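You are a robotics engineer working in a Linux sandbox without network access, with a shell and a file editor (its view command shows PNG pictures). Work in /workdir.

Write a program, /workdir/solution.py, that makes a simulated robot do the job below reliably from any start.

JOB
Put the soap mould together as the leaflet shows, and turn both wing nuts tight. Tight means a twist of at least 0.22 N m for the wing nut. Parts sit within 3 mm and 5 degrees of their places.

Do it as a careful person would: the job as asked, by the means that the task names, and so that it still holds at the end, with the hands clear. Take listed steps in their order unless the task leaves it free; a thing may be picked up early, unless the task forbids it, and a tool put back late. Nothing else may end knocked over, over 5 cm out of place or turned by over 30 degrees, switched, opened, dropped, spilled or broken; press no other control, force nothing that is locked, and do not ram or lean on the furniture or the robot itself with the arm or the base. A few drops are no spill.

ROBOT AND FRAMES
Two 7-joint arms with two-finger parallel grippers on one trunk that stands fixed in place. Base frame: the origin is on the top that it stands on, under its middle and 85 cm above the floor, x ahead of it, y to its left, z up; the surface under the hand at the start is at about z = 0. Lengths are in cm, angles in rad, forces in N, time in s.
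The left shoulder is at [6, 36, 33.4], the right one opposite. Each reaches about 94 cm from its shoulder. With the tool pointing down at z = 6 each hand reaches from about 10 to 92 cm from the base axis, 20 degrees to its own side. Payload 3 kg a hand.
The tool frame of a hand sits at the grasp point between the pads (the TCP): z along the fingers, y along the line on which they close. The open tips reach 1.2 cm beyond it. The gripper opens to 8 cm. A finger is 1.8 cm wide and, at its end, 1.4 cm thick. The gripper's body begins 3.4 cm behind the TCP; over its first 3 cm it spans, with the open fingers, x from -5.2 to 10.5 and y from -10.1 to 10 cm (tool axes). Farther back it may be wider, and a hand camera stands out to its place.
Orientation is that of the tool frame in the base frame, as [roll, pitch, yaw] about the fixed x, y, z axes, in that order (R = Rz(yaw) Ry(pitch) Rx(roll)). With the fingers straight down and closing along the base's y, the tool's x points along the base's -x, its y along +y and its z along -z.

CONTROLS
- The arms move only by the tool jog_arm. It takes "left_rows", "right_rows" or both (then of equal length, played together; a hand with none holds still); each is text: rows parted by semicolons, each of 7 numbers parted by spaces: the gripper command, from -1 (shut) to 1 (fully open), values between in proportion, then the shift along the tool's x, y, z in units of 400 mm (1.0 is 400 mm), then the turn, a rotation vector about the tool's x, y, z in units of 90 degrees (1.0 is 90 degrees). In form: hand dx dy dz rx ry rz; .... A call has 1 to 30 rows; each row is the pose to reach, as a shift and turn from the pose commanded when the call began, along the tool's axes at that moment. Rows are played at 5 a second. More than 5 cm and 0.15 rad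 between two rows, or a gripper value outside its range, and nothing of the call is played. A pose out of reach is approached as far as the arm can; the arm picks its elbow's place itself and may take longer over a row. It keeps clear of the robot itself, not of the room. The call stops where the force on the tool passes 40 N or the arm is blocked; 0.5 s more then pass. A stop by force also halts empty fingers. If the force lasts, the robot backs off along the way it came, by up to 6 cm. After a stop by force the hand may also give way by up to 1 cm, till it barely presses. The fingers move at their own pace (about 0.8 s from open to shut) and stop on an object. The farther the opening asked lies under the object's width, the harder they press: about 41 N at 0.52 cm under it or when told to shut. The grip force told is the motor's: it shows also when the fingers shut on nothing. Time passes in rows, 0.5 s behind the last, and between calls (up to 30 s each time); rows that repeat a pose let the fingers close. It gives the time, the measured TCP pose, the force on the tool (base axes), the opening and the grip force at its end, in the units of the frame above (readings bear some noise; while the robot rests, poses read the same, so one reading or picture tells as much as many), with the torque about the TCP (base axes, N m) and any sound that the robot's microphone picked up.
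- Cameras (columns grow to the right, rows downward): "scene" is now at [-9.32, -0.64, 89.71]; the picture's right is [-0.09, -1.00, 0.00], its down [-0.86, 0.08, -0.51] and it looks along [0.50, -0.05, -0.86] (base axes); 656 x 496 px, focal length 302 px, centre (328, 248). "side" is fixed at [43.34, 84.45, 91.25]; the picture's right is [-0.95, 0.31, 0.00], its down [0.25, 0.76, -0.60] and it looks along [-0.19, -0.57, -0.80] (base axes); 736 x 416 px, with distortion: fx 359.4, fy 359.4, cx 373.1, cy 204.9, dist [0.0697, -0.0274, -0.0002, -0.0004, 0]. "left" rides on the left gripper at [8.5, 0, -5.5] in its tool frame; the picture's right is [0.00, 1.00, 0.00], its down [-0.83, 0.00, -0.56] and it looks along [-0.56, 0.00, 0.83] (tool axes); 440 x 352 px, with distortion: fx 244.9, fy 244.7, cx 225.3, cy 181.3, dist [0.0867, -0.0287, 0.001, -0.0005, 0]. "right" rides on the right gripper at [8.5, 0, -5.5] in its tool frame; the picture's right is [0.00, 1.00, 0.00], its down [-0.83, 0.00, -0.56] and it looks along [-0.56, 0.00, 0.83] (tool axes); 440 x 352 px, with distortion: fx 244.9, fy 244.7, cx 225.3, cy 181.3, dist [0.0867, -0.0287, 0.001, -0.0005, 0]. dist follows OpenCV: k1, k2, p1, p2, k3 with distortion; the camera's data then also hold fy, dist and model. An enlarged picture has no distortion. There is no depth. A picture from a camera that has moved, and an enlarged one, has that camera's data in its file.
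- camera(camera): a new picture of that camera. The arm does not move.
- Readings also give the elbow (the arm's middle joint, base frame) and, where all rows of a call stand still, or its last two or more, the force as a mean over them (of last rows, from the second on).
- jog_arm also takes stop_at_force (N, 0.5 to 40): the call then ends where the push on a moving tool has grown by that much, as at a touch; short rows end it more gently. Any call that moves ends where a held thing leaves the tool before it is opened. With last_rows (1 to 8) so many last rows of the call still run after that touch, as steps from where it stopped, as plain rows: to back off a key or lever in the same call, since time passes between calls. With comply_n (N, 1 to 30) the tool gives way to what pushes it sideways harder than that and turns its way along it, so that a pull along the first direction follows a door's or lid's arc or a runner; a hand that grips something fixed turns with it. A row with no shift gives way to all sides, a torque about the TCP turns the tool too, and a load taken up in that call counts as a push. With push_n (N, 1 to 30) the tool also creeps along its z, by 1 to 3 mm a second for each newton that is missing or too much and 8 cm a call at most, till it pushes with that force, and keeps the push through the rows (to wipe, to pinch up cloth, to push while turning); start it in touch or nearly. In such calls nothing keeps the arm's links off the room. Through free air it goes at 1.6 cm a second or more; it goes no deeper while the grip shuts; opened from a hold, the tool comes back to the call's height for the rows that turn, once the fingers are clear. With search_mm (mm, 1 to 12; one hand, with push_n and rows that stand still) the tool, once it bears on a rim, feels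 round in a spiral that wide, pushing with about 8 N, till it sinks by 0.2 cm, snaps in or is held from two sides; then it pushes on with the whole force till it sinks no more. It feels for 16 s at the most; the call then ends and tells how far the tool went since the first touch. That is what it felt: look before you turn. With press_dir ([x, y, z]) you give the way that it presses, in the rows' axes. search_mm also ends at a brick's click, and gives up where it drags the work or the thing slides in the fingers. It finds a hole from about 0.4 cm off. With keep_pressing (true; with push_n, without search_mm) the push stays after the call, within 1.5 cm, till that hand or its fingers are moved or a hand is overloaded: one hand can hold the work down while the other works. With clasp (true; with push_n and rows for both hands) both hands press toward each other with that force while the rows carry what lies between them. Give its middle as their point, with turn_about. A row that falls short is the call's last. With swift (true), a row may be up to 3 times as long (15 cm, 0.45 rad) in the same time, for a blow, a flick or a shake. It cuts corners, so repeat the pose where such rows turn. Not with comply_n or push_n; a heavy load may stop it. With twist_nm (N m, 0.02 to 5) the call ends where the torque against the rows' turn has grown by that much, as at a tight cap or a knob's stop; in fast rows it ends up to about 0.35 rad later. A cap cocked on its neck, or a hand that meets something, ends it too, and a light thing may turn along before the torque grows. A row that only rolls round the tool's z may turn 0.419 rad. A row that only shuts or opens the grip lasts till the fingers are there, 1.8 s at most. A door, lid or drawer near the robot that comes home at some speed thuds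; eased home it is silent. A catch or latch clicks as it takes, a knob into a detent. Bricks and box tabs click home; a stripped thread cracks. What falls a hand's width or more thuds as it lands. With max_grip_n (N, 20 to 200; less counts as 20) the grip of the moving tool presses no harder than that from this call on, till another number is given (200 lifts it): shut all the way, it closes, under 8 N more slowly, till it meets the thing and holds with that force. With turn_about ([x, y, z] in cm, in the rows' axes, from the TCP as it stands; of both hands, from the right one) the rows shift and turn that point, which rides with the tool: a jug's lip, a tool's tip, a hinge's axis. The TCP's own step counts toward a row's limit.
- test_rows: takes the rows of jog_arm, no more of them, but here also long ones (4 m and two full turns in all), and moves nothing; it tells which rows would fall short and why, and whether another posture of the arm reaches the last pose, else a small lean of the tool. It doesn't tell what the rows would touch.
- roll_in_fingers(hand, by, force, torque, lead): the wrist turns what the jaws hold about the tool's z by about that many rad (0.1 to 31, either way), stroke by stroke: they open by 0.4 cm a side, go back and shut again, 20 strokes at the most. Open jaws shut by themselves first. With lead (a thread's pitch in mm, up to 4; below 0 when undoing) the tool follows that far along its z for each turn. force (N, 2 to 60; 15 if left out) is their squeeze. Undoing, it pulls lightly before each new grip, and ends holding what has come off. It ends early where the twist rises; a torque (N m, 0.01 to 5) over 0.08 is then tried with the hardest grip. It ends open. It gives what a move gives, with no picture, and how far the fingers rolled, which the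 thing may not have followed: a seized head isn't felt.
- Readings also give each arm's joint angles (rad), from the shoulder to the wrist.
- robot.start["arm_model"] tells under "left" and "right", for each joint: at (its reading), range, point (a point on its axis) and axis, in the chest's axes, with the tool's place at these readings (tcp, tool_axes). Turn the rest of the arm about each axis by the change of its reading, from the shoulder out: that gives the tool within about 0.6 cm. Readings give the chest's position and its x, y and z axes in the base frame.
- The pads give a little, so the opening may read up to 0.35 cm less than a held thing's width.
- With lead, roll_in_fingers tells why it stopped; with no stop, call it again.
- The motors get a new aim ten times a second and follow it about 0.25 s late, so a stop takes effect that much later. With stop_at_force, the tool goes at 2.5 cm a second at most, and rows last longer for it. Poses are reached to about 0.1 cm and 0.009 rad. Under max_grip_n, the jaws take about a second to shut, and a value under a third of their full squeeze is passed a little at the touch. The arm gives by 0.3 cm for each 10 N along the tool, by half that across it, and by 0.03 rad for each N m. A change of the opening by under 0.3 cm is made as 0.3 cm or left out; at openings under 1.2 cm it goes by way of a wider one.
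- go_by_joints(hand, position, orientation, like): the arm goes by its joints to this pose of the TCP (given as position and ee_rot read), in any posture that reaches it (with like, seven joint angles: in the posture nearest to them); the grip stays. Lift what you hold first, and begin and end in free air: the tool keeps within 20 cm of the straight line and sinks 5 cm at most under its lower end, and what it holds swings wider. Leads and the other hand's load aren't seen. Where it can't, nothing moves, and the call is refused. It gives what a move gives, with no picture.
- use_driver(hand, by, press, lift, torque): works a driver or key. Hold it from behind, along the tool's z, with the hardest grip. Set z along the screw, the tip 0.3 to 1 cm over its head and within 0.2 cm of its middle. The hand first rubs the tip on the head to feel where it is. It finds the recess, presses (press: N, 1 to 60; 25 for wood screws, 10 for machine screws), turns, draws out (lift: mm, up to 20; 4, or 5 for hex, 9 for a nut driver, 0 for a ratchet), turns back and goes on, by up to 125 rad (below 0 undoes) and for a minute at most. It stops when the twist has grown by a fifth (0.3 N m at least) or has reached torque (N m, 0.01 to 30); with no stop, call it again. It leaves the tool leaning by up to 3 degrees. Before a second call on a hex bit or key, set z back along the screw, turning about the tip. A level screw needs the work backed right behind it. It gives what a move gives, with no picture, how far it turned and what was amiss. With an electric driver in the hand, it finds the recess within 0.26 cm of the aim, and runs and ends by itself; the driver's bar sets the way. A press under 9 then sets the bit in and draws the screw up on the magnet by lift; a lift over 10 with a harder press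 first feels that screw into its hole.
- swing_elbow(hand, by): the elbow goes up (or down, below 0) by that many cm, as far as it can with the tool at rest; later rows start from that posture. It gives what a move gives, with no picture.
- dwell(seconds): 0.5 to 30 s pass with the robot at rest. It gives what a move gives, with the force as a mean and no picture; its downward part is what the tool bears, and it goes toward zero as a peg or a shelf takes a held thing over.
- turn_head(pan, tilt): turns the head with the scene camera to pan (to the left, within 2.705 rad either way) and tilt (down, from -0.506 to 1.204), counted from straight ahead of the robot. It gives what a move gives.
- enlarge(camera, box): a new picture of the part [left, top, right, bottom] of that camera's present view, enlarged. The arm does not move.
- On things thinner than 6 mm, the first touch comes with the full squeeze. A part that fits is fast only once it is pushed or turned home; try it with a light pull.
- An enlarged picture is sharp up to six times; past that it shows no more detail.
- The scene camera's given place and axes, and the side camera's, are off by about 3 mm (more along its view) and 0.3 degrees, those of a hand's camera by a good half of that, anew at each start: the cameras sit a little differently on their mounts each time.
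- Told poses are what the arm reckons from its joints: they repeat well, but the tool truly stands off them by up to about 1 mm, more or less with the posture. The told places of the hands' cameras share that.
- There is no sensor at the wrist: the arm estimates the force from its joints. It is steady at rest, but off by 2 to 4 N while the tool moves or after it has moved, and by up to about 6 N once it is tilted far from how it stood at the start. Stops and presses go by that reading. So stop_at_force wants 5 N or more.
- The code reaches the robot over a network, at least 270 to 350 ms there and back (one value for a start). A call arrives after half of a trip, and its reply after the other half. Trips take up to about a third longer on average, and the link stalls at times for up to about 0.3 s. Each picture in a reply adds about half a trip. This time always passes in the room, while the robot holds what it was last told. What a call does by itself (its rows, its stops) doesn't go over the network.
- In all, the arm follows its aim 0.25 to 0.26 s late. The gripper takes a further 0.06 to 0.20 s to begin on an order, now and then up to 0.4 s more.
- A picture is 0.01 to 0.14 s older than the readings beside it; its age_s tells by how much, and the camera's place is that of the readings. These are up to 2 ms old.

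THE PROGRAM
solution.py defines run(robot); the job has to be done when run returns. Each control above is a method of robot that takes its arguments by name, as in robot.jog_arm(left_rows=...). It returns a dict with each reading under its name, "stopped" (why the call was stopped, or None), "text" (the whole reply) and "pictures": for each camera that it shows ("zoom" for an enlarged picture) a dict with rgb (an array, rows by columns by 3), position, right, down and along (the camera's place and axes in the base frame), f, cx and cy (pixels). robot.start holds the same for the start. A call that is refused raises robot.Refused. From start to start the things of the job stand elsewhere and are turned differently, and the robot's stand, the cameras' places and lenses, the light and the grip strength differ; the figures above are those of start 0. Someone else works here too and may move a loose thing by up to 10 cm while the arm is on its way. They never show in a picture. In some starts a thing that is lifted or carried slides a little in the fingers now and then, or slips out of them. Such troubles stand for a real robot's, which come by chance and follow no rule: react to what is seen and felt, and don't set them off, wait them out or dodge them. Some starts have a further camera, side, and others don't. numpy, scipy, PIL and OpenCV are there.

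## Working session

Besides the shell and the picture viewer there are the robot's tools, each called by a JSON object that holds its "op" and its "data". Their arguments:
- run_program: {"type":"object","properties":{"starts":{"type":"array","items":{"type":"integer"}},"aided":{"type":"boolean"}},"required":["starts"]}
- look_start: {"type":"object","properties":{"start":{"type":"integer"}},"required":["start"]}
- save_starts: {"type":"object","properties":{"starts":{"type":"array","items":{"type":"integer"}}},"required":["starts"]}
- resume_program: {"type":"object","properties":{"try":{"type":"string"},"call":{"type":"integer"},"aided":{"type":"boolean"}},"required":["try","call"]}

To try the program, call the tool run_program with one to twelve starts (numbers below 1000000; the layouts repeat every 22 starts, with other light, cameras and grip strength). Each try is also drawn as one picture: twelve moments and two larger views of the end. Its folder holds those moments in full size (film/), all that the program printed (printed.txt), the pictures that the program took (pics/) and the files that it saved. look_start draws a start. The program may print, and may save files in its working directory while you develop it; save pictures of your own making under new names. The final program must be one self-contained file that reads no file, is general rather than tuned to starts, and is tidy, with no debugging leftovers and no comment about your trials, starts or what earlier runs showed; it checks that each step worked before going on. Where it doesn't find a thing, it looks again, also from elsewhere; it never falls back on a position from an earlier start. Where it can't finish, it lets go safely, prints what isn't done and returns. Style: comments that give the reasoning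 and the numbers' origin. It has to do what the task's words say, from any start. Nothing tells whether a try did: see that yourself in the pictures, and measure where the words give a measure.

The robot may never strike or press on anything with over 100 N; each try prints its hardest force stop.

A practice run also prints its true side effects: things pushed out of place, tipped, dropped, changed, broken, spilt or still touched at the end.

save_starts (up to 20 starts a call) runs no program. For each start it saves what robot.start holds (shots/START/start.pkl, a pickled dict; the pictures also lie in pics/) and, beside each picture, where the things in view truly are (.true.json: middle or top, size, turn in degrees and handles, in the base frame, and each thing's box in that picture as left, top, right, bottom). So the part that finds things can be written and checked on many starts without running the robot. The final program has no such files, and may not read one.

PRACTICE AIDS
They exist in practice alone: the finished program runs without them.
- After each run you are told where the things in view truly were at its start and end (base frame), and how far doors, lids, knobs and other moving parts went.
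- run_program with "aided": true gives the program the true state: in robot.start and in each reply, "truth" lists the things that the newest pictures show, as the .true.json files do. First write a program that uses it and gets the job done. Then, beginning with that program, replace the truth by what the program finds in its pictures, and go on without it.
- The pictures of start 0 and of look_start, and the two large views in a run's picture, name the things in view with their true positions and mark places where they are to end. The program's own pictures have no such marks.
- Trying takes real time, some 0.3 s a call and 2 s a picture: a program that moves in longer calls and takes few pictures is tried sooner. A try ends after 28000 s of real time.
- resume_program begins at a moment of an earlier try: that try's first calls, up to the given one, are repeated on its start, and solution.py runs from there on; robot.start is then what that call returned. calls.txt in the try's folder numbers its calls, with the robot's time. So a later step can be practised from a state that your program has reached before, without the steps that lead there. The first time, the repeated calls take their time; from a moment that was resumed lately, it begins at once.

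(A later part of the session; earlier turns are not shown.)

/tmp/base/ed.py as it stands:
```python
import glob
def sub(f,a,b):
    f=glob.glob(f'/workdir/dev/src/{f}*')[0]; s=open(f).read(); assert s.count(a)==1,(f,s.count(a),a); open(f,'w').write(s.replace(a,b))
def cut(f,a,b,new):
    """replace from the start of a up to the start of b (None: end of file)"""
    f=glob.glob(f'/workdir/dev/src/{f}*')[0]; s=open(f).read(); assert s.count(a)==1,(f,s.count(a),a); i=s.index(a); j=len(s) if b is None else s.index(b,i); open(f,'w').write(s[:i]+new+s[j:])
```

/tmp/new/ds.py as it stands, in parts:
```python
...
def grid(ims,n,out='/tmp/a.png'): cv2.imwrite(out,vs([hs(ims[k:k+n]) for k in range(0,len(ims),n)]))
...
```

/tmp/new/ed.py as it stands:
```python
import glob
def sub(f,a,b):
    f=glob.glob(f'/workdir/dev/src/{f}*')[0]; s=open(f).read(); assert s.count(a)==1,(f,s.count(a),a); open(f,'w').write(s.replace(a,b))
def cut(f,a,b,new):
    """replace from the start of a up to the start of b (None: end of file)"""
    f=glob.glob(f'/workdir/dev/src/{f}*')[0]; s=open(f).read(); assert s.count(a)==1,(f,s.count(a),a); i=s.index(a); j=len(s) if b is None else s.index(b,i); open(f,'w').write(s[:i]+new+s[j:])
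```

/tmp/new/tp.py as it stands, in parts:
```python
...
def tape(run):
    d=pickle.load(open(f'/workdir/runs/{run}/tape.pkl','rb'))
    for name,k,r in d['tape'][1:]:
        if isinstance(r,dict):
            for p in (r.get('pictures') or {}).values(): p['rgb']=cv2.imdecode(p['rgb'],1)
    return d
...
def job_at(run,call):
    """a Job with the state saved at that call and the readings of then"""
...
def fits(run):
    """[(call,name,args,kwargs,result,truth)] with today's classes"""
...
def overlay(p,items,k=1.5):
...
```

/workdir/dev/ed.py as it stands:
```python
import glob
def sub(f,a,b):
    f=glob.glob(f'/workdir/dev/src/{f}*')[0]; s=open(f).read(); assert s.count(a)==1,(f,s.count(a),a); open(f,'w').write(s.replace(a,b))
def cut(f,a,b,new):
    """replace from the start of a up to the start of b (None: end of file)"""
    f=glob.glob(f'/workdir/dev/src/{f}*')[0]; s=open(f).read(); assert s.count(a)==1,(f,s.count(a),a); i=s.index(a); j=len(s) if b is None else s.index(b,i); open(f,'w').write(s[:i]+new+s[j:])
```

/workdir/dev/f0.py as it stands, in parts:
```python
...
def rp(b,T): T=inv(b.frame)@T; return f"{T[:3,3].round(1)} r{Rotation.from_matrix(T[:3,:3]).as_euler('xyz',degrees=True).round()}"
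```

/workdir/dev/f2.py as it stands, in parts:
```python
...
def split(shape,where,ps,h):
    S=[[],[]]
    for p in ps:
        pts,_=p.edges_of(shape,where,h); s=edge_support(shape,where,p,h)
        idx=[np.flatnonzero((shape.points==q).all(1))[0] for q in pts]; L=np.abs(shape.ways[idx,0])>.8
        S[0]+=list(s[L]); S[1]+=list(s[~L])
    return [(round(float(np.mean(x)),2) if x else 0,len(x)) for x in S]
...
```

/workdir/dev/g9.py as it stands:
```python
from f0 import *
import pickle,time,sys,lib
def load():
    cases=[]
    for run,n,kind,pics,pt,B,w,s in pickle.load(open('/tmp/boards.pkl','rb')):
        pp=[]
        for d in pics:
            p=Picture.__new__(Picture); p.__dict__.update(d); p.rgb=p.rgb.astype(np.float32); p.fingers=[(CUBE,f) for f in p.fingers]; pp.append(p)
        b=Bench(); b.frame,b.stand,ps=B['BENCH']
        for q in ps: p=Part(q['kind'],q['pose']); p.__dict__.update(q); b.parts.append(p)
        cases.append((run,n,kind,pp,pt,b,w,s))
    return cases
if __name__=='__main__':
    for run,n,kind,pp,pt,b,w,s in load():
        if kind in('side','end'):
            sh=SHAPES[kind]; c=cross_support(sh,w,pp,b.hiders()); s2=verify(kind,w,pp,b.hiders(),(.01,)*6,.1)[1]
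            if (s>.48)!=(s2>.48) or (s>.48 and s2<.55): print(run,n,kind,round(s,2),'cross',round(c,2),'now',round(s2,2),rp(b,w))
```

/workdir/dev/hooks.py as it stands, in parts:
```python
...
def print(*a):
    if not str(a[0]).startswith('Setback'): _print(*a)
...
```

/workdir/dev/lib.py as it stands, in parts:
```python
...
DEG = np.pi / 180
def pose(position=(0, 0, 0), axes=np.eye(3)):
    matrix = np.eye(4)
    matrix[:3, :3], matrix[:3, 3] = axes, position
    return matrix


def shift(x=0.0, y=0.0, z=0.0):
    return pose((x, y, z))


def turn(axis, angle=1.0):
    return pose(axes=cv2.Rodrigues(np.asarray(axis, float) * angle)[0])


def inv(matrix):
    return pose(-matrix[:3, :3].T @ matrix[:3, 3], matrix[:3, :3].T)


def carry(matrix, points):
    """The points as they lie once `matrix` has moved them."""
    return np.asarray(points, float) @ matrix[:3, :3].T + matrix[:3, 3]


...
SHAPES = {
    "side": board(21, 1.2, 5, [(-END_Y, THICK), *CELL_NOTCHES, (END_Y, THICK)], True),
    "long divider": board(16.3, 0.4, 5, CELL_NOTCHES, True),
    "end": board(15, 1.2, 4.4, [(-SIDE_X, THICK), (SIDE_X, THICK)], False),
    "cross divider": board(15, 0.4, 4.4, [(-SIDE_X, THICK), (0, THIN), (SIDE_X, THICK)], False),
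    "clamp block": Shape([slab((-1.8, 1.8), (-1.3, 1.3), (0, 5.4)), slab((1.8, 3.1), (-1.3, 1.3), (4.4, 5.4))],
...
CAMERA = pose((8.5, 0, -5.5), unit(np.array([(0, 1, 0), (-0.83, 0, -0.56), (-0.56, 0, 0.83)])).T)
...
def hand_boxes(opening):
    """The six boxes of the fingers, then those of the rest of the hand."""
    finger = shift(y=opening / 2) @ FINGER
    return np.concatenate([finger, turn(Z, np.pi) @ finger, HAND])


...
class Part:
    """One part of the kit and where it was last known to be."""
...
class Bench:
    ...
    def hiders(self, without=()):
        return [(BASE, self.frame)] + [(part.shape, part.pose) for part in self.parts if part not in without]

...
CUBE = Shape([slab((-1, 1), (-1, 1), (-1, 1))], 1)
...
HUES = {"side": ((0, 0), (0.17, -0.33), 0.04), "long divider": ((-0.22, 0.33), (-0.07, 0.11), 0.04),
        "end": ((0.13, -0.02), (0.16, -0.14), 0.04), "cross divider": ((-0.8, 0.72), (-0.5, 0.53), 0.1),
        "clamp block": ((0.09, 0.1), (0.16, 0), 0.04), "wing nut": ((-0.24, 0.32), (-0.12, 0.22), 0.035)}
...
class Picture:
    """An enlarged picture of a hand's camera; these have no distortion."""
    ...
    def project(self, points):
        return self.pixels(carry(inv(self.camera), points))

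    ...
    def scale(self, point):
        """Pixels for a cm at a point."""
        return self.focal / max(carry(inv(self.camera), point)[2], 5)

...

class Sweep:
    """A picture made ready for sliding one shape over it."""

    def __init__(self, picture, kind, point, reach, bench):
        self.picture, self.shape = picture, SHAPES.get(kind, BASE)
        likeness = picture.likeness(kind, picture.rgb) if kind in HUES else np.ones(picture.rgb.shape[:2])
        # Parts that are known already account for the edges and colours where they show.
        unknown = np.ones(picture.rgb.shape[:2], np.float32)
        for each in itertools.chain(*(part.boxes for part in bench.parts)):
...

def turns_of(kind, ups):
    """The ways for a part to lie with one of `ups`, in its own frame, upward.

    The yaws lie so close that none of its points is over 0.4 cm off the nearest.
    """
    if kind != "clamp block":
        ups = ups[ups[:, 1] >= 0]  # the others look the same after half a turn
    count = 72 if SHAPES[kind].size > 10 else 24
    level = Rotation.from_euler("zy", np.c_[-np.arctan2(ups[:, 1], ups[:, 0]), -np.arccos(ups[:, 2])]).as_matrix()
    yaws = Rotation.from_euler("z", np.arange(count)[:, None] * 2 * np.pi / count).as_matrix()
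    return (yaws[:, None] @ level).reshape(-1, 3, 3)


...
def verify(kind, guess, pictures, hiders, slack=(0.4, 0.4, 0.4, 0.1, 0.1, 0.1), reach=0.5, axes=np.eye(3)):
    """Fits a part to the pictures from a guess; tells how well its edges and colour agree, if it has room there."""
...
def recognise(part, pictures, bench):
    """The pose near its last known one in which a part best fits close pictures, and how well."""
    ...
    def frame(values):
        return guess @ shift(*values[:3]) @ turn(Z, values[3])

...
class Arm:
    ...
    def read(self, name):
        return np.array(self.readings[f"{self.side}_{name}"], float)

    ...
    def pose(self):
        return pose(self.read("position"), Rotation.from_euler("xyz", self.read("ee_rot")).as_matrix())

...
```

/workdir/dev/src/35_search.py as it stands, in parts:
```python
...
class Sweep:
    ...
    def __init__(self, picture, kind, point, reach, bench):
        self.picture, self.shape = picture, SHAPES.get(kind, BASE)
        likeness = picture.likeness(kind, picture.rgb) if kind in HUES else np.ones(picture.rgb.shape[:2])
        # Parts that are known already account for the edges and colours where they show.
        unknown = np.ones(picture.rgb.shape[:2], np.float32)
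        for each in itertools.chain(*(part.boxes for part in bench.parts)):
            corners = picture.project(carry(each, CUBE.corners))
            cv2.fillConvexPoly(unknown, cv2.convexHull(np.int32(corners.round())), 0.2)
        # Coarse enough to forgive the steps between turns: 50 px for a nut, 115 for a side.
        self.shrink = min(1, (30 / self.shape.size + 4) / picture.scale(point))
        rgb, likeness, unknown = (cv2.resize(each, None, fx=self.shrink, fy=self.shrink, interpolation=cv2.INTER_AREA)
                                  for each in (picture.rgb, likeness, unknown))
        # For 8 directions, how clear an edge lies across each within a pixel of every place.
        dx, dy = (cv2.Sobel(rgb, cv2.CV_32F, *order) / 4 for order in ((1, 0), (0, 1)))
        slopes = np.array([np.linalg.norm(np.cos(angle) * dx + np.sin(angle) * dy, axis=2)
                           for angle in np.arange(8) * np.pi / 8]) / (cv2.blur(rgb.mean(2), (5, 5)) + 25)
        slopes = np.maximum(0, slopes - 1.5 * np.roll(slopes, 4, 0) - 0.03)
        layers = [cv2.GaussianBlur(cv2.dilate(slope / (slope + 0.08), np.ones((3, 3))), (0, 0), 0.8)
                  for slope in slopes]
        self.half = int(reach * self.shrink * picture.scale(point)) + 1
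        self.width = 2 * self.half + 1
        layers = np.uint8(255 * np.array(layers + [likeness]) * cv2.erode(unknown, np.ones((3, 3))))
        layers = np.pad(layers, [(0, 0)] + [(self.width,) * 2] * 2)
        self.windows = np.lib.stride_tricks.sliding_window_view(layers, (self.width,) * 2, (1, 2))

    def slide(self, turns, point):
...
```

```bash
cd /workdir && cat dev/g13.py; cat dev/g8.py; ls -la /tmp/boards.pkl; cat dev/ds.py | head -40
```

```text
from g9 import *
allc=load()
cs=[c for c in allc if c[7]>.6 and not (c[0]=='037_start93')]
run,n,kind,pp,pt,b,w,s=cs[0::4][13]
t=b.frame@LEAFLET[2][1]; w2,s2=recognise(Part(kind,t),pp,b); print(run,round(s2,2),rp(b,w2), 'seat fit',verify(kind,t,pp,b.hiders())[1], fit_pose(SHAPES[kind],t,pp,(.4,)*3+(.1,)*3,b.hiders(),.5)[1],colour_support(kind,t,pp,b.hiders()))
rng=np.random.default_rng(5); res=collections.defaultdict(list)
for run,n,kind,pp,pt,b,w,s in cs[2::2]:
    sh=SHAPES[kind]; mid=carry(w,sh.middle); off=np.r_[rng.normal(0,2.2,2),rng.uniform(0,4.5)]
    for tag,p in (('0',pt),('off',mid+off)):
        w2,s2=recognise(Part(kind,pose(p)@turn(Z,rng.uniform(0,6))@pose(-sh.middle)),pp,b)
        ok=np.linalg.norm(carry(w2,sh.middle)-mid)<.5 and abs(w2[:3,2]@w[:3,2])>.98
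        res[tag].append('+' if ok and s2>.48 and w2[:3,2]@w[:3,2]>0 else 'f' if ok and s2>.48 else 'X' if s2>.48 else '.')
for k,v in res.items(): print(f'{k:5}',''.join(v))
run='058_start205'; b,ps,ml,wl=first(run)
for p,(k,s) in zip([b.parts[0],b.parts[2],b.parts[1]],LEAFLET[:3]): p.pose=b.frame@s; p.seat=s
b.parts=[p for p in b.parts if p.kind!='end']; sh=SHAPES['end']
for ks in ((154,156),(171,173),(183,185),(200,202),(204,206),(216,218),(228,230),(232,235)):
    pp=[pic(run,k,ml,wl) for k in ks]; pt=aim_of(pp) if ks[0]!=154 else carry(b.frame,(-2.64,-14.68,9.29))
    w,s=recognise(Part('end',pose(pt-sh.middle)),pp,b); print(ks,round(s,2),rp(b,w))
from f0 import *
import pickle
out=[]
for r in sorted(glob.glob('/workdir/runs/0[3-5]*/tape.pkl')):
    run=r.split('/')[-2]
    try: F=fits(run)
    except Exception as e: continue
    for f in F:
        if f.name=='recognise' and f.f[2][0] not in ('wing nut','clamp block'):
            a=f.a; w,s=f.r
            out.append((run,f.n,a[0],[dict(p.__dict__,rgb=p.rgb.astype(np.uint8),fingers=[x for _,x in p.fingers]) for p in a[1]],a[2],f.f[2][3],w,s))
pickle.dump(out,open('/tmp/boards.pkl','wb')); print(len(out),collections.Counter((o[2],bool(o[7]>.48)) for o in out))
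-rw-r--r-- 1 agent agent 133434635 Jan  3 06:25 /tmp/boards.pkl
import sys,pickle,glob,re,time
sys.path.insert(0,'/workdir/dev')
from lib import *
from u import vs,hs
np.set_printoptions(suppress=True,precision=2,linewidth=170)
DS={int(re.search(r'start(\d+)',f).group(1)):f for f in sorted(glob.glob('/workdir/runs/01[89]_start*/data.pkl'))}
DS=dict(sorted(DS.items()))
def load(n):
    d=pickle.load(open(DS[n],'rb'))
    d['pics']=[(tag,side,Picture(shot,np.eye(4),T@hand_boxes(w)[:6])) for tag,side,shot,T,w in d['data']]
    names={'mould side':'side','mould end':'end'}
    d['parts']=[(names.get(t['name'],t['name']),t) for t in d['truth'] if names.get(t['name'],t['name']) in SHAPES]
    cd=max([t['centre'] for k,t in d['parts'] if k=='cross divider'],key=lambda c:c[1])
    d['frame']=shift(cd[0]+1.45,cd[1]+23.07)
    return d
def bgr(p): return np.clip(p.rgb[:,:,::-1],0,255).astype(np.uint8).copy()
def grid(ims,n,out='/tmp/a.png'): cv2.imwrite(out,vs([hs(ims[k:k+n]) for k in range(0,len(ims),n)]))
def draw(p,items,hiders=(),k=2,crop=None):
    im=cv2.resize(bgr(p),None,fx=k,fy=k,interpolation=cv2.INTER_CUBIC)
    for shape,where in items:
        h=[x for x in hiders if x[1] is not where]
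        pts,ac=p.edges_of(shape,where,h); s=edge_support(shape,where,p,h)
        for (u,v),g in zip((p.project(carry(where,pts))+.5)*k-.5,s):
            cv2.circle(im,(int(round(u*16)),int(round(v*16))),14,(0,255,0) if g>.2 else (0,0,255),-1,cv2.LINE_AA,4)
    return im
def guess_of(kind,t):
    return pose(t['centre'])@turn(Z,t['yaw']*DEG)@pose(-SHAPES[kind].middle)
DSLOTS=[('side',-3.45,17.8),('long divider',-3.45,21.7),('side',-3.45,25.6),('end',-1.45,-16.9),('end',-1.45,-20.2),('cross divider',-1.45,-23.1),('cross divider',-1.45,-25.8),('cross divider',-1.45,-28.5)]
def cal(n):
    d=load(n); g=find_base(d['pics'][0][2])[0]; d['F']={}
    for side in('right','left'):
        ps=[p for t,s,p in d['pics'] if s==side and t in('over','base')]
        f,m=fit_base(g,ps,[]); d['F'][side]=f; d['mount']=m
        for t,s,p in d['pics']:
            if s==side: p.camera=p.told@m; p.wood=wood_hue(ps[0],f)
    d['frame']=d['F']['left']
    return d
def ds_mosaic(d):
    """stitch the dataset's tiles over the upscaled overview"""
    shots=[x[2] for x in d['data'] if x[0] in('over','tile') and x[1]=='left']
```

```bash
cd /workdir && cat dev/g9.py | head -30; cat > dev/g18.py <<'E'
from f0 import *
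def shots_of(run):
    d=tape(run); n=d['resume'][0] if d['resume'] else 0; out={}; last={}
    last.update(d['tape'][0][2])
    for name,k,r in d['tape'][1:]:
        if isinstance(r,dict):
            n+=1
            if name=='enlarge': out[n]=(k['camera'],r['pictures']['zoom'],last[k['camera']+'_gripper_width'])
            else: last.update(r)
    return out
def picture(job,s):
    side,shot,w=s; a=getattr(job,side); p=Picture(shot,a.mount,[],a.wood); p.fingers=[(CUBE,f) for f in p.told@inv(CAMERA)@hand_boxes(w)[:6]]; return p
def cases230():
    run='064_start230'; S=shots_of(run); job=job_at(run,200); b=job.bench
    b.parts=[p for p in b.parts if not(p.kind=='cross divider' and abs((inv(b.frame)@p.pose)[1,3]+25.8)<1)]
    return b,[([picture(job,S[k]) for k in sorted(S) if k<=n][-2:],np.array(pt)) for n,pt in ((218,(39.83,-2.31,9.19)),(222,(36.81,2.5,4.87)),(246,(39.39,.94,9.05)),(250,(39.76,-6.68,9.14)),(254,(39.21,6.34,9.29)))]
if __name__=='__main__':
    b,cs=cases230(); sh=SHAPES['cross divider']; ims=[]
    for pp,pt in cs:
        w,s=recognise(Part('cross divider',pose(pt-sh.middle)),pp,b); print(round(s,2),rp(b,w),carry(inv(b.frame)@w,sh.middle))
        best=max((verify('cross divider',b.frame@shift(3.6,.2,7)@turn(Z,90*DEG)@turn(Y,a*DEG)@turn(X,r*DEG)@pose(-sh.middle),pp,b.hiders()) for a in range(-25,26,5) for r in(-10,0,10)),key=lambda f:f[1]); print('   near truth',round(best[1],2),rp(b,best[0]))
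        ims+=[overlay(p,[(sh,w,b.hiders())],1) for p in pp]
    grid(ims,4)
E
dev/py dev/g18.py
```

```text
from f0 import *
import pickle,time,sys,lib
def load():
    cases=[]
    for run,n,kind,pics,pt,B,w,s in pickle.load(open('/tmp/boards.pkl','rb')):
        pp=[]
        for d in pics:
            p=Picture.__new__(Picture); p.__dict__.update(d); p.rgb=p.rgb.astype(np.float32); p.fingers=[(CUBE,f) for f in p.fingers]; pp.append(p)
        b=Bench(); b.frame,b.stand,ps=B['BENCH']
        for q in ps: p=Part(q['kind'],q['pose']); p.__dict__.update(q); b.parts.append(p)
        cases.append((run,n,kind,pp,pt,b,w,s))
    return cases
if __name__=='__main__':
    for run,n,kind,pp,pt,b,w,s in load():
        if kind in('side','end'):
            sh=SHAPES[kind]; c=cross_support(sh,w,pp,b.hiders()); s2=verify(kind,w,pp,b.hiders(),(.01,)*6,.1)[1]
            if (s>.48)!=(s2>.48) or (s>.48 and s2<.55): print(run,n,kind,round(s,2),'cross',round(c,2),'now',round(s2,2),rp(b,w))
0.25 [ 1.2 -1.7  3.1] r[ 36.  32. 114.] [ 2.   -0.31  4.57]
   near truth 0.32 [3.3 1.  5. ] r[ 11. -22.  92.]
0.36 [3.9 3.  6.3] r[159.   1.  82.] [4.65 2.85 4.23]
   near truth 0.5 [3.7 0.5 5.2] r[ -6. -15.  88.]
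0.21 [3.1 0.  8. ] r[  24.   15. -108.] [ 2.04 -0.16  9.93]
   near truth 0.45 [3.8 0.7 5.6] r[ -6. -20.  91.]
0.21 [ 4.  -1.2  5.5] r[  22.   -4. -120.] [ 3.31 -0.65  7.53]
   near truth 0.53 [3.2 0.6 5.3] r[  4. -23.  93.]
0.21 [6.7 8.3 8.2] r[  38.  -19. -111.] [5.61 9.28 9.83]
   near truth 0.25 [3.3 1.2 5.3] r[  7. -23.  92.]
```

```bash
cd /workdir && cat > dev/g19.py <<'E'
from g18 import *
b,cs=cases230(); sh=SHAPES['cross divider']; pp=[p for c in cs for p in c[0]]
res=[]
for yaw,a,x,y in itertools.product((70,80,90,100),(-25,-15,15,25),(1,2.5,3.5),(0,)):
    res.append(verify('cross divider',b.frame@shift(x,y,7.1)@turn(Z,yaw*DEG)@turn(Y,a*DEG)@pose(-sh.middle),pp[1:8:2],b.hiders(),(.6,)*3+(.15,)*3,.9))
res.sort(key=lambda f:-f[1])
for w,s in res[:4]: print(round(s,2),rp(b,w),carry(inv(b.frame)@w,sh.middle))
w=res[0][0]
for c,_ in cs: print(round(verify('cross divider',w,c,b.hiders())[1],2),end=' ')
grid([overlay(p,[(sh,w,b.hiders())],1) for p in pp[:8]],4)
E
dev/py dev/g19.py
```

```text
0.6 [3.8 0.3 5.7] r[ -7. -21.  91.] [ 3.57 -0.45  7.73]
0.56 [3.8 0.6 5.8] r[ -8. -26.  95.] [ 3.58 -0.38  7.72]
0.56 [3.6 0.4 6.1] r[ -7. -18.  89.] [ 3.32 -0.31  8.21]
0.29 [4.1 0.3 4.7] r[ -3. -17.  85.] [ 3.93 -0.36  6.78]
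0.45 0.38 0.7 0.85 0.63 
```

View /tmp/a.png

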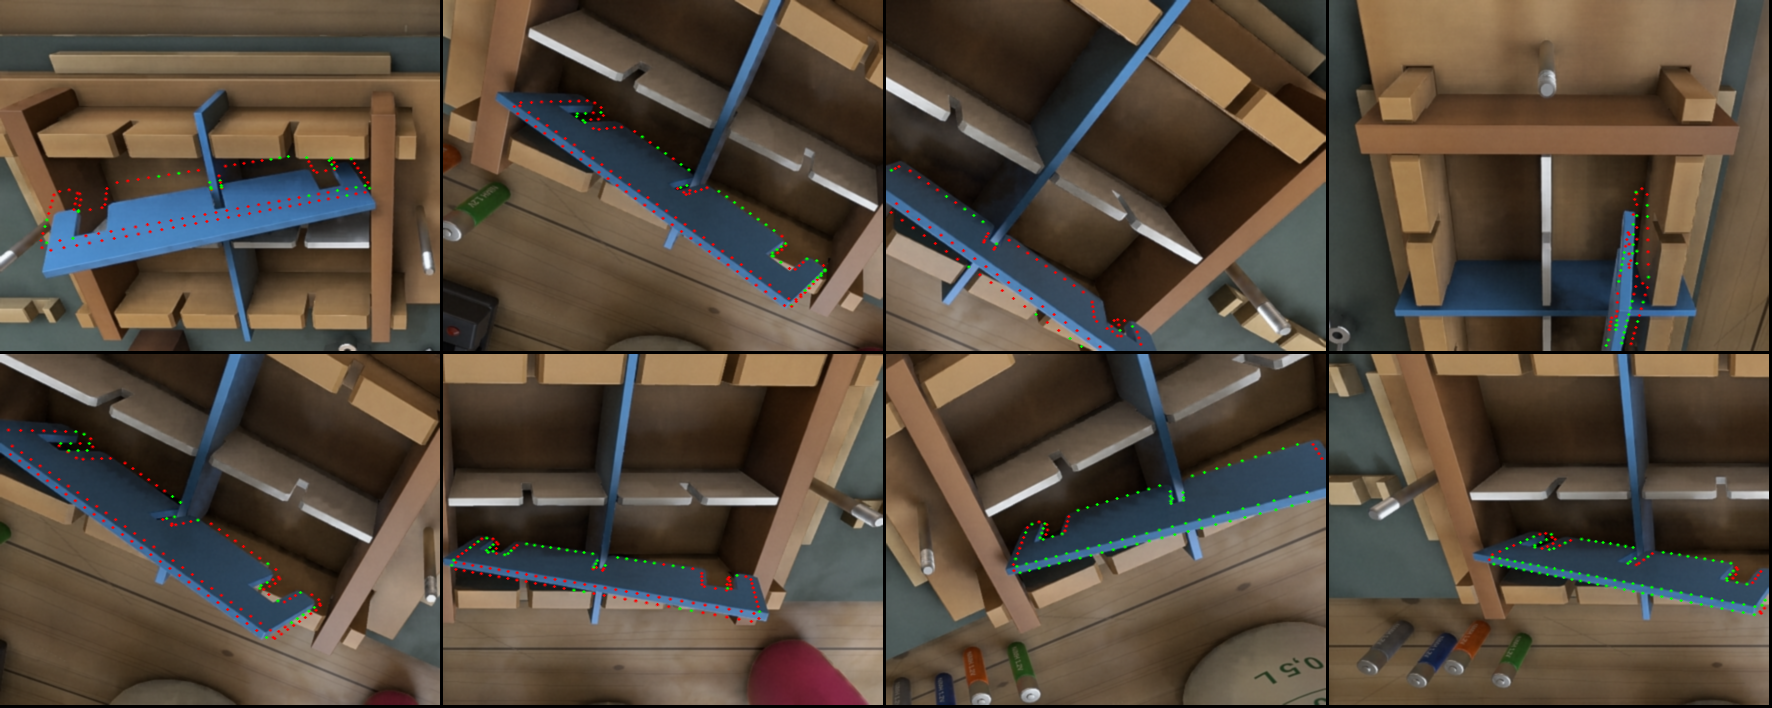

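```bash
cd /workdir && cp dev/src/35_search.py /tmp/35_old.py && cat > /tmp/edit.py <<'E'
from ed import *
cut('35','''        likeness = picture.likeness(kind, picture.rgb) if kind in HUES''','''        # For 8 directions''','''        # Coarse enough to forgive the steps between turns: 50 px for a nut, 115 for a side.
        self.shrink = min(1, (30 / self.shape.size + 4) / picture.scale(point))

        def shrunk(layer):
            return cv2.resize(layer, None, fx=self.shrink, fy=self.shrink, interpolation=cv2.INTER_AREA)

        rgb = shrunk(picture.rgb)
        likeness = shrunk(picture.likeness(kind, picture.rgb)) if kind in HUES else np.ones(rgb.shape[:2])
        # Parts that are known already account for the edges where they show, unless the colour sought lies before them.
        unknown = np.ones(rgb.shape[:2])
        for known in {part.kind for part in bench.parts}:
            area = np.zeros(picture.rgb.shape[:2], np.float32)
            for each in itertools.chain(*(part.boxes for part in bench.parts if part.kind == known)):
                cv2.fillConvexPoly(area, cv2.convexHull(np.int32(picture.project(carry(each, CUBE.corners)).round())), 1)
            before = cv2.dilate(np.maximum(0, likeness - shrunk(picture.likeness(known, picture.rgb))), np.ones((5, 5)))
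            unknown = np.minimum(unknown, 1 - 0.8 * shrunk(area) * (1 - before))
''')
E
PYTHONPATH=dev:$PYTHONPATH python /tmp/edit.py; dev/py dev/g18.py | grep -v near
```

```text
0.82 [3.2 0.  6.7] r[  8.  22. -88.] [ 2.93 -0.8   8.69]
0.43 [3.5 3.1 7.2] r[159.   1.  82.] [4.32 2.91 5.18]
0.84 [3.2 0.  6.7] r[  8.  22. -88.] [ 2.92 -0.78  8.69]
0.69 [ 3.  -4.1  9.2] r[141. -33. 101.] [ 4.22 -2.92  7.79]
0.38 [8.3 5.  3.3] r[  38.  -21. -102.] [7.14 5.84 4.96]
```

```bash
cd /workdir && cat > dev/g20.py <<'E'
"""old against new Sweep on recorded recognise calls"""
from g9 import *
old=dict(vars(lib)); src=open('/tmp/35_old.py').read(); exec(src[src.index('class Sweep'):src.index('def turns_of')],old); OLD,NEW=old['Sweep'],lib.Sweep
mode=sys.argv[1]; rng=np.random.default_rng(5); res=collections.defaultdict(list)
def judge(sh,w,w2,s2,board):
    ok=np.linalg.norm(carry(w2,sh.middle)-carry(w,sh.middle))<.5 and abs(w2[:3,2]@w[:3,2])>(.98 if board else .9)
    return '+' if ok and s2>.48 and w2[:3,2]@w[:3,2]>0 else 'f' if ok and s2>.48 else 'X' if s2>.48 else '.'
def cases():
    if mode=='boards':
        yield from [c for c in load() if c[7]>.6 and c[0]!='037_start93']
    else:
        for r in sorted(glob.glob('/workdir/runs/04*/tape.pkl')):
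            for f in fits(r.split('/')[-2]):
                if f.name=='recognise' and f.f[2][0] in ('wing nut','clamp block') and f.f[4][1]>.55 and (f.n>60 or rng.random()<.15):
                    a=f.a; yield r,f.n,a[0],a[1],a[2],a[3],*f.r
t=collections.Counter()
for run,n,kind,pp,pt,b,w,s in cases():
    sh=SHAPES[kind]; mid=carry(w,sh.middle); off=np.r_[rng.normal(0,2.2,2),rng.uniform(0,4.5)] if mode=='boards' else rng.normal(0,.7,3)
    g=pose(mid+off)@turn(Z,rng.uniform(0,6))@pose(-sh.middle)
    for tag,S in (('old',OLD),('new',NEW)):
        lib.Sweep=S; t0=time.time(); w2,s2=recognise(Part(kind,g),pp,b); t[tag]+=time.time()-t0; res[tag].append(judge(sh,w,w2,s2,mode=='boards'))
for k,v in res.items(): print(f'{k:5}',''.join(v),dict(collections.Counter(v)),round(t[k]))
E
export OMP_NUM_THREADS=1; dev/py dev/g20.py boards > /tmp/b.txt 2>&1 & sleep 2; PYTHONPATH=/workdir/dev timeout 560 python dev/g20.py nuts > /tmp/n.txt 2>&1; wait; cat /tmp/b.txt /tmp/n.txt
```

```text
old   ++++++++++.+++++++++++++++++++.++++.++++++.+++.X.+.++++.+.++++++++++++++++.++X+ {'+': 67, '.': 10, 'X': 2} 223
new   ++++++++++++++++++++++++++++++.++++.++++++.+++.X.+.++++.+.++++++++++++++++.++++ {'+': 69, '.': 9, 'X': 1} 268
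Traceback (most recent call last):
  File "/workdir/dev/g20.py", line 2, in <module>
    from g9 import *
  File "/workdir/dev/g9.py", line 1, in <module>
    from f0 import *
  File "/workdir/dev/f0.py", line 2, in <module>
    from tp import *
  File "/workdir/dev/tp.py", line 1, in <module>
    from ds import *
  File "/workdir/dev/ds.py", line 3, in <module>
    from lib import *
  File "/workdir/dev/lib.py", line 20, in <module>
    import cv2
ModuleNotFoundError: No module named 'cv2'
```

```bash
cd /workdir; ls dev/src; wc -l dev/src/*; cat dev/build.sh; cat dev/src/70_hands*
```

```text
00_head.py
10_geometry.py
20_shapes.py
25_bench.py
30_vision.py
35_search.py
40_chain.py
50_arm.py
55_eyes.py
60_plans.py
70_hands.py
80_job.py
    24 dev/src/00_head.py
    78 dev/src/10_geometry.py
   194 dev/src/20_shapes.py
   116 dev/src/25_bench.py
   161 dev/src/30_vision.py
   242 dev/src/35_search.py
   107 dev/src/40_chain.py
   290 dev/src/50_arm.py
   125 dev/src/55_eyes.py
   450 dev/src/60_plans.py
   335 dev/src/70_hands.py
   256 dev/src/80_job.py
  2378 total
#!/bin/bash
# build.sh [extra file appended]
cd /workdir; cat dev/src/*.py > dev/lib.py; cat dev/lib.py $@ > solution.py
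# ----------------------------------------------------------------------------
# Taking and placing
# ----------------------------------------------------------------------------

class Lost(Setback):
    """A part is not where it was thought to be."""

    def __init__(self, part, how):
        super().__init__(f"the {part.kind} {how}")
        self.part = part


def steer(arm, goal, **options):
    """Straight to a tool pose. Going on from the commanded pose takes out what the arm lags by."""
    return arm.line(goal @ inv(arm.pose) @ arm.aim, **options)


def lower(arm, goal, force):
    """Down to a tool pose and 3 mm on, as the arm gives that much. Returns how far over it the tool stops."""
    steer(arm, lifted(goal, -0.3), stride=0.4, stop_at_force=force)
    return arm.pose[2, 3] - goal[2, 3]


def work_in(arm, goal):
    """The same for a fit, which has only 0.6 mm of play: where the part bears on a rim, it feels round for its way."""
    short, before = lower(arm, goal, 8), np.inf
    while 0.25 < short < before - 0.15:
        if not arm.play([arm.aim] * 2, push_n=10, search_mm=3, press_dir=(-arm.aim[2, :3]).tolist()):
            break  # no way in was felt: if the tool has sunk, the part has only turned in the fingers
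        short, before = arm.pose[2, 3] - goal[2, 3], short
    return short


def check_grip(arm):
    """The jaws stay apart by the part's width, less the give of the pads, while they hold it."""
    part = arm.held
    part.pose = arm.pose @ arm.hold
    if not max(arm.grasp.sure * arm.grasp.width - 0.45, 0.15) < arm.width < arm.grasp.width + 0.3:
        arm.held = None
        # The first place to look for it is on whatever lies under the hand.
        falls = np.array([lifted(part.pose, -depth) for depth in np.arange(0, 60, 0.5)])
        part.pose = falls[(clearance(falls[:, None] @ part.shape.boxes, arm.bench.boxes((part,))) < 0).argmax()]
        raise Lost(part, "is not in the fingers")


def close_on(arm, part, grasp):
    """Shuts the fingers on a part. The pads bring it into their plane and leave it as it is otherwise."""
    off = step_of(inv(arm.pose) @ part.pose @ grasp.tool) * (1, 0, 1, 0, 1, 0)
    arm.grip(0)
    arm.held, arm.grasp, arm.hold = part, grasp, from_step(off) @ inv(grasp.tool)
    check_grip(arm)


def look_at_hold(arm, picture):
    """Measures how the part lies in the fingers.

    One view can hardly tell a shift along the part from one toward the camera, so a slide counts
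    only where it explains the picture clearly better than a firm hold does.
    """
    part = arm.held
    fits = [fit_pose(part.shape, arm.pose @ arm.hold, [picture], (slide, 0.05, slide, 0.003, swing, 0.01),
                     [], reach, arm.pose[:3, :3])
            for slide, swing, reach in ((0.04, 0.01, 0.15), (0.3, 0.08, 0.3), (0.6, 0.2, 0.8))]
    where, support = fits[np.argmax([support - 0.04 * k for k, (_, support) in enumerate(fits)])]
    if support < 0.35:
        raise Setback(f"the {part.kind} does not lie in the fingers as it should")
    arm.hold, part.pose = inv(arm.pose) @ where, where


def reach_for(plan, opening):
    """Brings the hand over a part and looks where exactly that is."""
    arm, part = plan.arm, plan.part
    arm.other.park()
    arm.grip(opening)
    arm.hover(part.pose @ plan.grasp.tool, 5)
    picture = snap(arm, np.r_[carry(part.pose, part.shape.corners), around(part.middle, 3.5)])
    where, support = fit_pose(part.shape, part.pose, [picture], (0.2, 0.2, 0.02, 0.01, 0.01, 0.05),
                              arm.bench.hiders((part,)), 0.35)
    if support < 0.4 or gap(where, part.pose)[1] > 10 * DEG:
        raise Lost(part, "is no longer where it was")
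    part.pose = where
    part.visited.append(where)


def touch_down(arm, goal, beyond, force):
    """Down to a tool pose and so far beyond it, the last 6 mm slowly; returns whether the fingers met something."""
    if arm.line(lifted(goal, 2.5), stride=0.5, stop_at_force=8):
        raise Setback(f"the {arm.side} hand is held up on its way down")
    return (steer(arm, lifted(goal, 0.6), stride=0.5, stop_at_force=8)
            or steer(arm, lifted(goal, -beyond), stride=0.1, stop_at_force=force))


def take(plan):
    """Takes the part and lifts it clear."""
    arm, part, grasp = plan.arm, plan.part, plan.grasp
    reach_for(plan, opening_for(grasp.width))
    # A lying nut gets away from fingers that are even 1 mm off the floor, so there they bear on it with some 6 N.
    goal, (beyond, force) = part.pose @ grasp.tool, (0, 8) if grasp.firm else (0.25, 14)
    if touch_down(arm, goal, beyond, force) and gap(goal, arm.pose)[0] > 0.3:
        raise Lost(part, "was not found by the fingers")
    close_on(arm, part, grasp)
    arm.line(arm.above(arm.aim, 2), stride=1.5)
    check_grip(arm)


def drag(plan):
    """Draws a part along the floor under the fingers' tips, which are shut or have a nut's hub wedged between them."""
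    arm, part, width = plan.arm, plan.part, plan.grasp.width
    move = (plan.target - part.pose)[:3, 3]
    level, opening = move * (1, 1, 0), opening_for(width) if width else 0
    reach_for(plan, opening)
    touched = touch_down(arm, part.pose @ plan.grasp.tool, 0.4 if width else 1, 8)
    if width:
        arm.grip(1.35)  # shut any further, the pads would ride up over the hub
    elif not touched:
        raise Lost(part, "was not found by the fingers")
    start, count = arm.pose, round(np.linalg.norm(level) / 0.4)
    arm.play([pose(level * k / count) @ arm.aim for k in range(count + 1)],
             push_n=7, press_dir=(-start[2, :3]).tolist(), stop_at_force=20)
    went = (arm.pose - start)[:3, 3]
    arm.grip(opening)
    arm.line(arm.above(arm.aim, 5), stride=2)
    if went[2] < move[2] - 0.7:
        raise Lost(part, "got away from under the fingers")
    part.pose = pose(went * (1, 1, 0) + move - level) @ part.pose


def hand_over(give, receive):
    """One arm takes the part and holds it out; the other takes it from there."""
    giver, taker, part = give.arm, receive.arm, give.part
    take(give)
    giver.travel(give.target @ give.grasp.tool)
    check_grip(giver)
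    look_at_hold(giver, snap(giver))
    taker.grip(opening_for(receive.grasp.width) + 1)
    taker.travel(part.pose @ receive.grasp.tool @ shift(z=-6))
    check_grip(giver)
    in_front = [(CUBE, each) for each in giver.pose @ hand_boxes(giver.width)]
    part.pose, support = fit_pose(part.shape, part.pose, [snap(taker)], (0.15,) * 3 + (0.02,) * 3, in_front, 0.4)
    if support < 0.35 or steer(taker, part.pose @ receive.grasp.tool, stride=0.5, stop_at_force=8):
        taker.line(taker.aim @ shift(z=-6))
        raise Setback(f"the {taker.side} hand does not get at the {part.kind}")
    close_on(taker, part, receive.grasp)
    giver.held = None
    giver.grip(opening_for(give.grasp.width) + 1)
    giver.line(giver.aim @ shift(z=-6))
    giver.park()
    check_grip(taker)


def let_go(arm):
    """Opens the fingers and rises clear of the part."""
    part, arm.held = arm.held, None
    part.pose = arm.pose @ arm.hold
    arm.grip(opening_for(arm.grasp.width))
    arm.line(arm.above(arm.aim, 5), stride=2)


def bring(arm, target, height):
    """Carries the held part to some height over a pose, and measures its hold there."""
    arm.hover(target @ inv(arm.hold), height)
    check_grip(arm)
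    if arm.grasp.sure:
        look_at_hold(arm, snap(arm))


def set_down(arm, target):
    """Puts the held part on the floor or, if it is a board, into a slot of the racks."""
    bring(arm, target, 3)
    goal = target @ inv(arm.hold)
    if arm.held.is_board:
        work_in(arm, goal)
    else:
        arm.line(lifted(goal, 1), stride=0.5)
        lower(arm, goal, 5)
    check_grip(arm)
    arm.line(lifted(arm.aim, 0.15))  # pressed on the floor, a leaning part would be flicked away
    let_go(arm)


def put_back(arm):
    """Returns the held part to where it was taken from or, with no way there, lowers it onto what is under it."""
    part = arm.held
    try:
        arm.hover(part.visited[-1] @ inv(arm.hold), 3)
        work_in(arm, part.visited[-1] @ inv(arm.hold))
    except Setback:
        lower(arm, lifted(arm.pose, -carry(arm.pose @ arm.hold, part.shape.corners)[:, 2].min()), 5)
    let_go(arm)


# How far over its seat each kind first meets the mould.
ENTRY = {"side": BASE_TOP - GROOVE_FLOOR, "long divider": BASE_TOP - GROOVE_FLOOR, "end": MOULD_TOP - BASE_TOP,
         "cross divider": MOULD_TOP - BASE_TOP, "clamp block": STUD_TOP - BASE_TOP, "wing nut": STUD_TOP - THREAD_TOP}


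def see_mould(bench, picture):
    """The mould's frame as a picture has it, which takes out the 1 to 3 mm that arm and camera are off by there."""
    boards = [part for part in bench.seated() if part.is_board]
    shape = assembly(tuple((part.kind, *step_of(part.seat).round(6)) for part in boards))
    # The boards' edges lie only 4 mm apart, so a single fit may take one for its neighbour.
    fits = [fit_pose(shape, bench.frame, [picture], reach * np.array([0.4, 0.4, 0.2, 0.008, 0.008, 0.02]),
                     bench.hiders(boards)[1:], reach) for reach in (0.25, 0.4, 0.6)]
    return max(fits, key=lambda fit: fit[1])[0]


def put_in(arm, target):
    """Puts the held part into its seat, steering by pictures that show both it and the base."""
    part, bench = arm.held, arm.bench
    seat, entry = inv(bench.frame) @ target, ENTRY[part.kind]
    bring(arm, target, entry + 2)
    for _ in range(3):
        arm.line(lifted(target, entry + 1.5) @ inv(arm.hold))
        for height in (0.8, 0.3):
            picture = snap(arm)
            check_grip(arm)
            look_at_hold(arm, picture)
            goal = see_mould(bench, picture) @ seat @ inv(arm.hold)
            steer(arm, lifted(goal, entry + height))
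        short = work_in(arm, goal)
        check_grip(arm)
        if short < 0.35:
            let_go(arm)
            return check_seat(arm, part, target)
        arm.line(lifted(arm.aim, entry + 1 - short), stride=1)
    raise Setback(f"the {part.kind} stops {10 * short:.0f} mm over its seat")


def in_place(part, target):
    """Whether a part is within the job's 3 mm and 5 degrees of its place. A nut may have gone on down its thread."""
    off, angle = part.middle - carry(target, part.shape.middle), gap(part.pose, target)[1]
    if part.kind == "wing nut":
        return np.linalg.norm([*off[:2], max(off[2], 0)]) < 0.3 and angle < 20 * DEG
    # A board with one end on the rim of its groove, 6 mm up, may be as near as that, and yet topple.
    raised = carry(part.pose - target, part.shape.corners)[:, 2].max()
    return np.linalg.norm(off) < 0.3 and angle < 4.5 * DEG and raised < 0.4


def check_seat(arm, part, target):
    """Looks whether the part, let go, stands in its seat."""
    bench, guesses = arm.bench, [target]
    if part.kind in ("side", "long divider"):
        # Only a look from the side tells whether it is down in its groove or has one end on the rim.
        go_look(arm, part.middle, part.shape.size / 2, edgewise(part))
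        guesses += [target @ shift(0.3 * way, 0, 0.3) @ turn(Y, -0.6 * way / part.shape.size) for way in (1, -1)]
    picture = snap(arm, np.r_[carry(target, part.shape.corners), around(part.middle, 6)])
    part.pose = target
    frame = see_mould(bench, picture)
    fits = [fit_pose(part.shape, frame @ inv(bench.frame) @ guess, [picture],
                     (0.1, 0.1, 0.1, 0.05, 0.05, 0.05), bench.hiders((part,)), 0.25) for guess in guesses]
    where, support = max(fits, key=lambda fit: fit[1])
    part.pose = bench.frame @ inv(frame) @ where
    if support < 0.35 or not in_place(part, target):
        raise Lost(part, "does not stand in its seat")
    part.pose, part.seat = target, inv(bench.frame) @ target


# ----------------------------------------------------------------------------
# Tightening
# ----------------------------------------------------------------------------

# The fingers work as a spanner: 2.2 cm apart and across the wings, they meet them after 43 degrees.
# Squeezed between the pads instead, the wings' tips would cam out before the nut is tight.
SPANNER, CLEAR_OF_WINGS, PLAY = 2.2, 5.4, 43 * DEG
TWIST = 0.7  # N m: the 0.22 asked for, the 0.3 by which the arm's reading may be off, and some to spare


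def spin(arm, angle, stride=0.4, **options):
    """Turns the hand about its fingers, clockwise from above. Returns why it stopped, if it did."""
    start, count = arm.aim, int(np.ceil(abs(angle) / stride))
    stopped = arm.play([start @ turn(Z, angle * k / count) for k in (*range(1, count + 1), count)], **options)
    if stopped:
        arm.aim = start @ turn(Z, yaw_of(inv(start) @ arm.pose))
    return stopped


def tighten(arms, nut):
    """Runs a nut down its stud by half turns, and pulls it tight."""
    bench = arms[0].bench

    def across(where):
        """The hand over the stud, its pads level with the wings all the way down."""
        return from_above((*where[:2, 3], bench.frame[2, 3] + BLOCK_TOP + 2.1), yaw_of(where))

    options = [(arm.approach(tool)[1] + 3 * (arm is not arms[0]), arm, tool)
               for arm in arms for tool in (across(nut.pose), across(nut.pose) @ turn(Z, np.pi))]
    _, arm, tool = min(options, key=lambda option: option[0])
    arm.other.park()
    arm.grip(CLEAR_OF_WINGS)
    arm.hover(tool, 3)
    stud = see_stud(arm, nut)
    # Each stroke ends at the same roll of the wrist, so that the strokes lie mid-way between its stops.
    end = (np.pi + PLAY) / 2
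    spin(arm, (arm.roll + yaw_of(tool) - yaw_of(across(nut.pose)) + end) % np.pi - end - arm.roll)
    if steer(arm, pose(across(stud)[:3, 3], arm.pose[:3, :3]), stride=0.5, stop_at_force=8):
        raise Setback("the fingers do not get down beside the wing nut")
    # 6 mm of thread at a pitch of 1 mm are 12 half turns; some strokes are shorter.
    for _ in range(20):
        arm.grip(SPANNER)
        holds = "torque" in str(spin(arm, end - arm.roll, twist_nm=TWIST))
        if holds:
            # Ease off, and feel slowly that it is the nut that holds against the hand.
            spin(arm, -0.5)
            holds = "torque" in str(spin(arm, 1.1, stride=0.05, twist_nm=TWIST))
        wings = arm.aim @ turn(Z, -PLAY)
        nut.pose = pose(nut.pose[:3, 3]) @ turn(Z, yaw_of(wings))
        spin(arm, -0.5)
        arm.grip(CLEAR_OF_WINGS)
        if holds:
            break
        spin(arm, yaw_of(inv(arm.aim) @ wings) - np.pi * (arm.roll > PLAY))
    else:
        raise Setback("the wing nut does not get tight")
    arm.line(lifted(wings, 3))
    see_stud(arm, nut)
    if nut.pose[2, 3] - bench.frame[2, 3] > BLOCK_TOP + 0.3:
        raise Setback("the wing nut is stuck above its block")
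    nut.tight = True


def see_stud(arm, nut):
    """Measures how high a nut is on its stud and how its wings stand. Returns the stud's foot, as the arm has it."""
    bench, picture = arm.bench, snap(arm, around(nut.middle, 8))
    frame = see_mould(bench, picture)
    stud = frame @ shift(*nut.seat[:2, 3])
    fits = [fit_pose(nut.shape, stud @ shift(z=height) @ turn(Z, yaw_of(nut.pose) + off * DEG), [picture],
                     (0.03, 0.03, 0.2, 0.01, 0.01, 0.2), bench.hiders((nut,)), 0.3)
            for height in (BLOCK_TOP, THREAD_TOP) for off in range(-15, 16, 5)]  # a wing's tip spans 9 degrees
    where, support = max(fits, key=lambda fit: fit[1])
    if support < 0.35:
        raise Lost(nut, "is not to be seen on its stud")
    nut.pose = bench.frame @ inv(frame) @ where
    return stud
```

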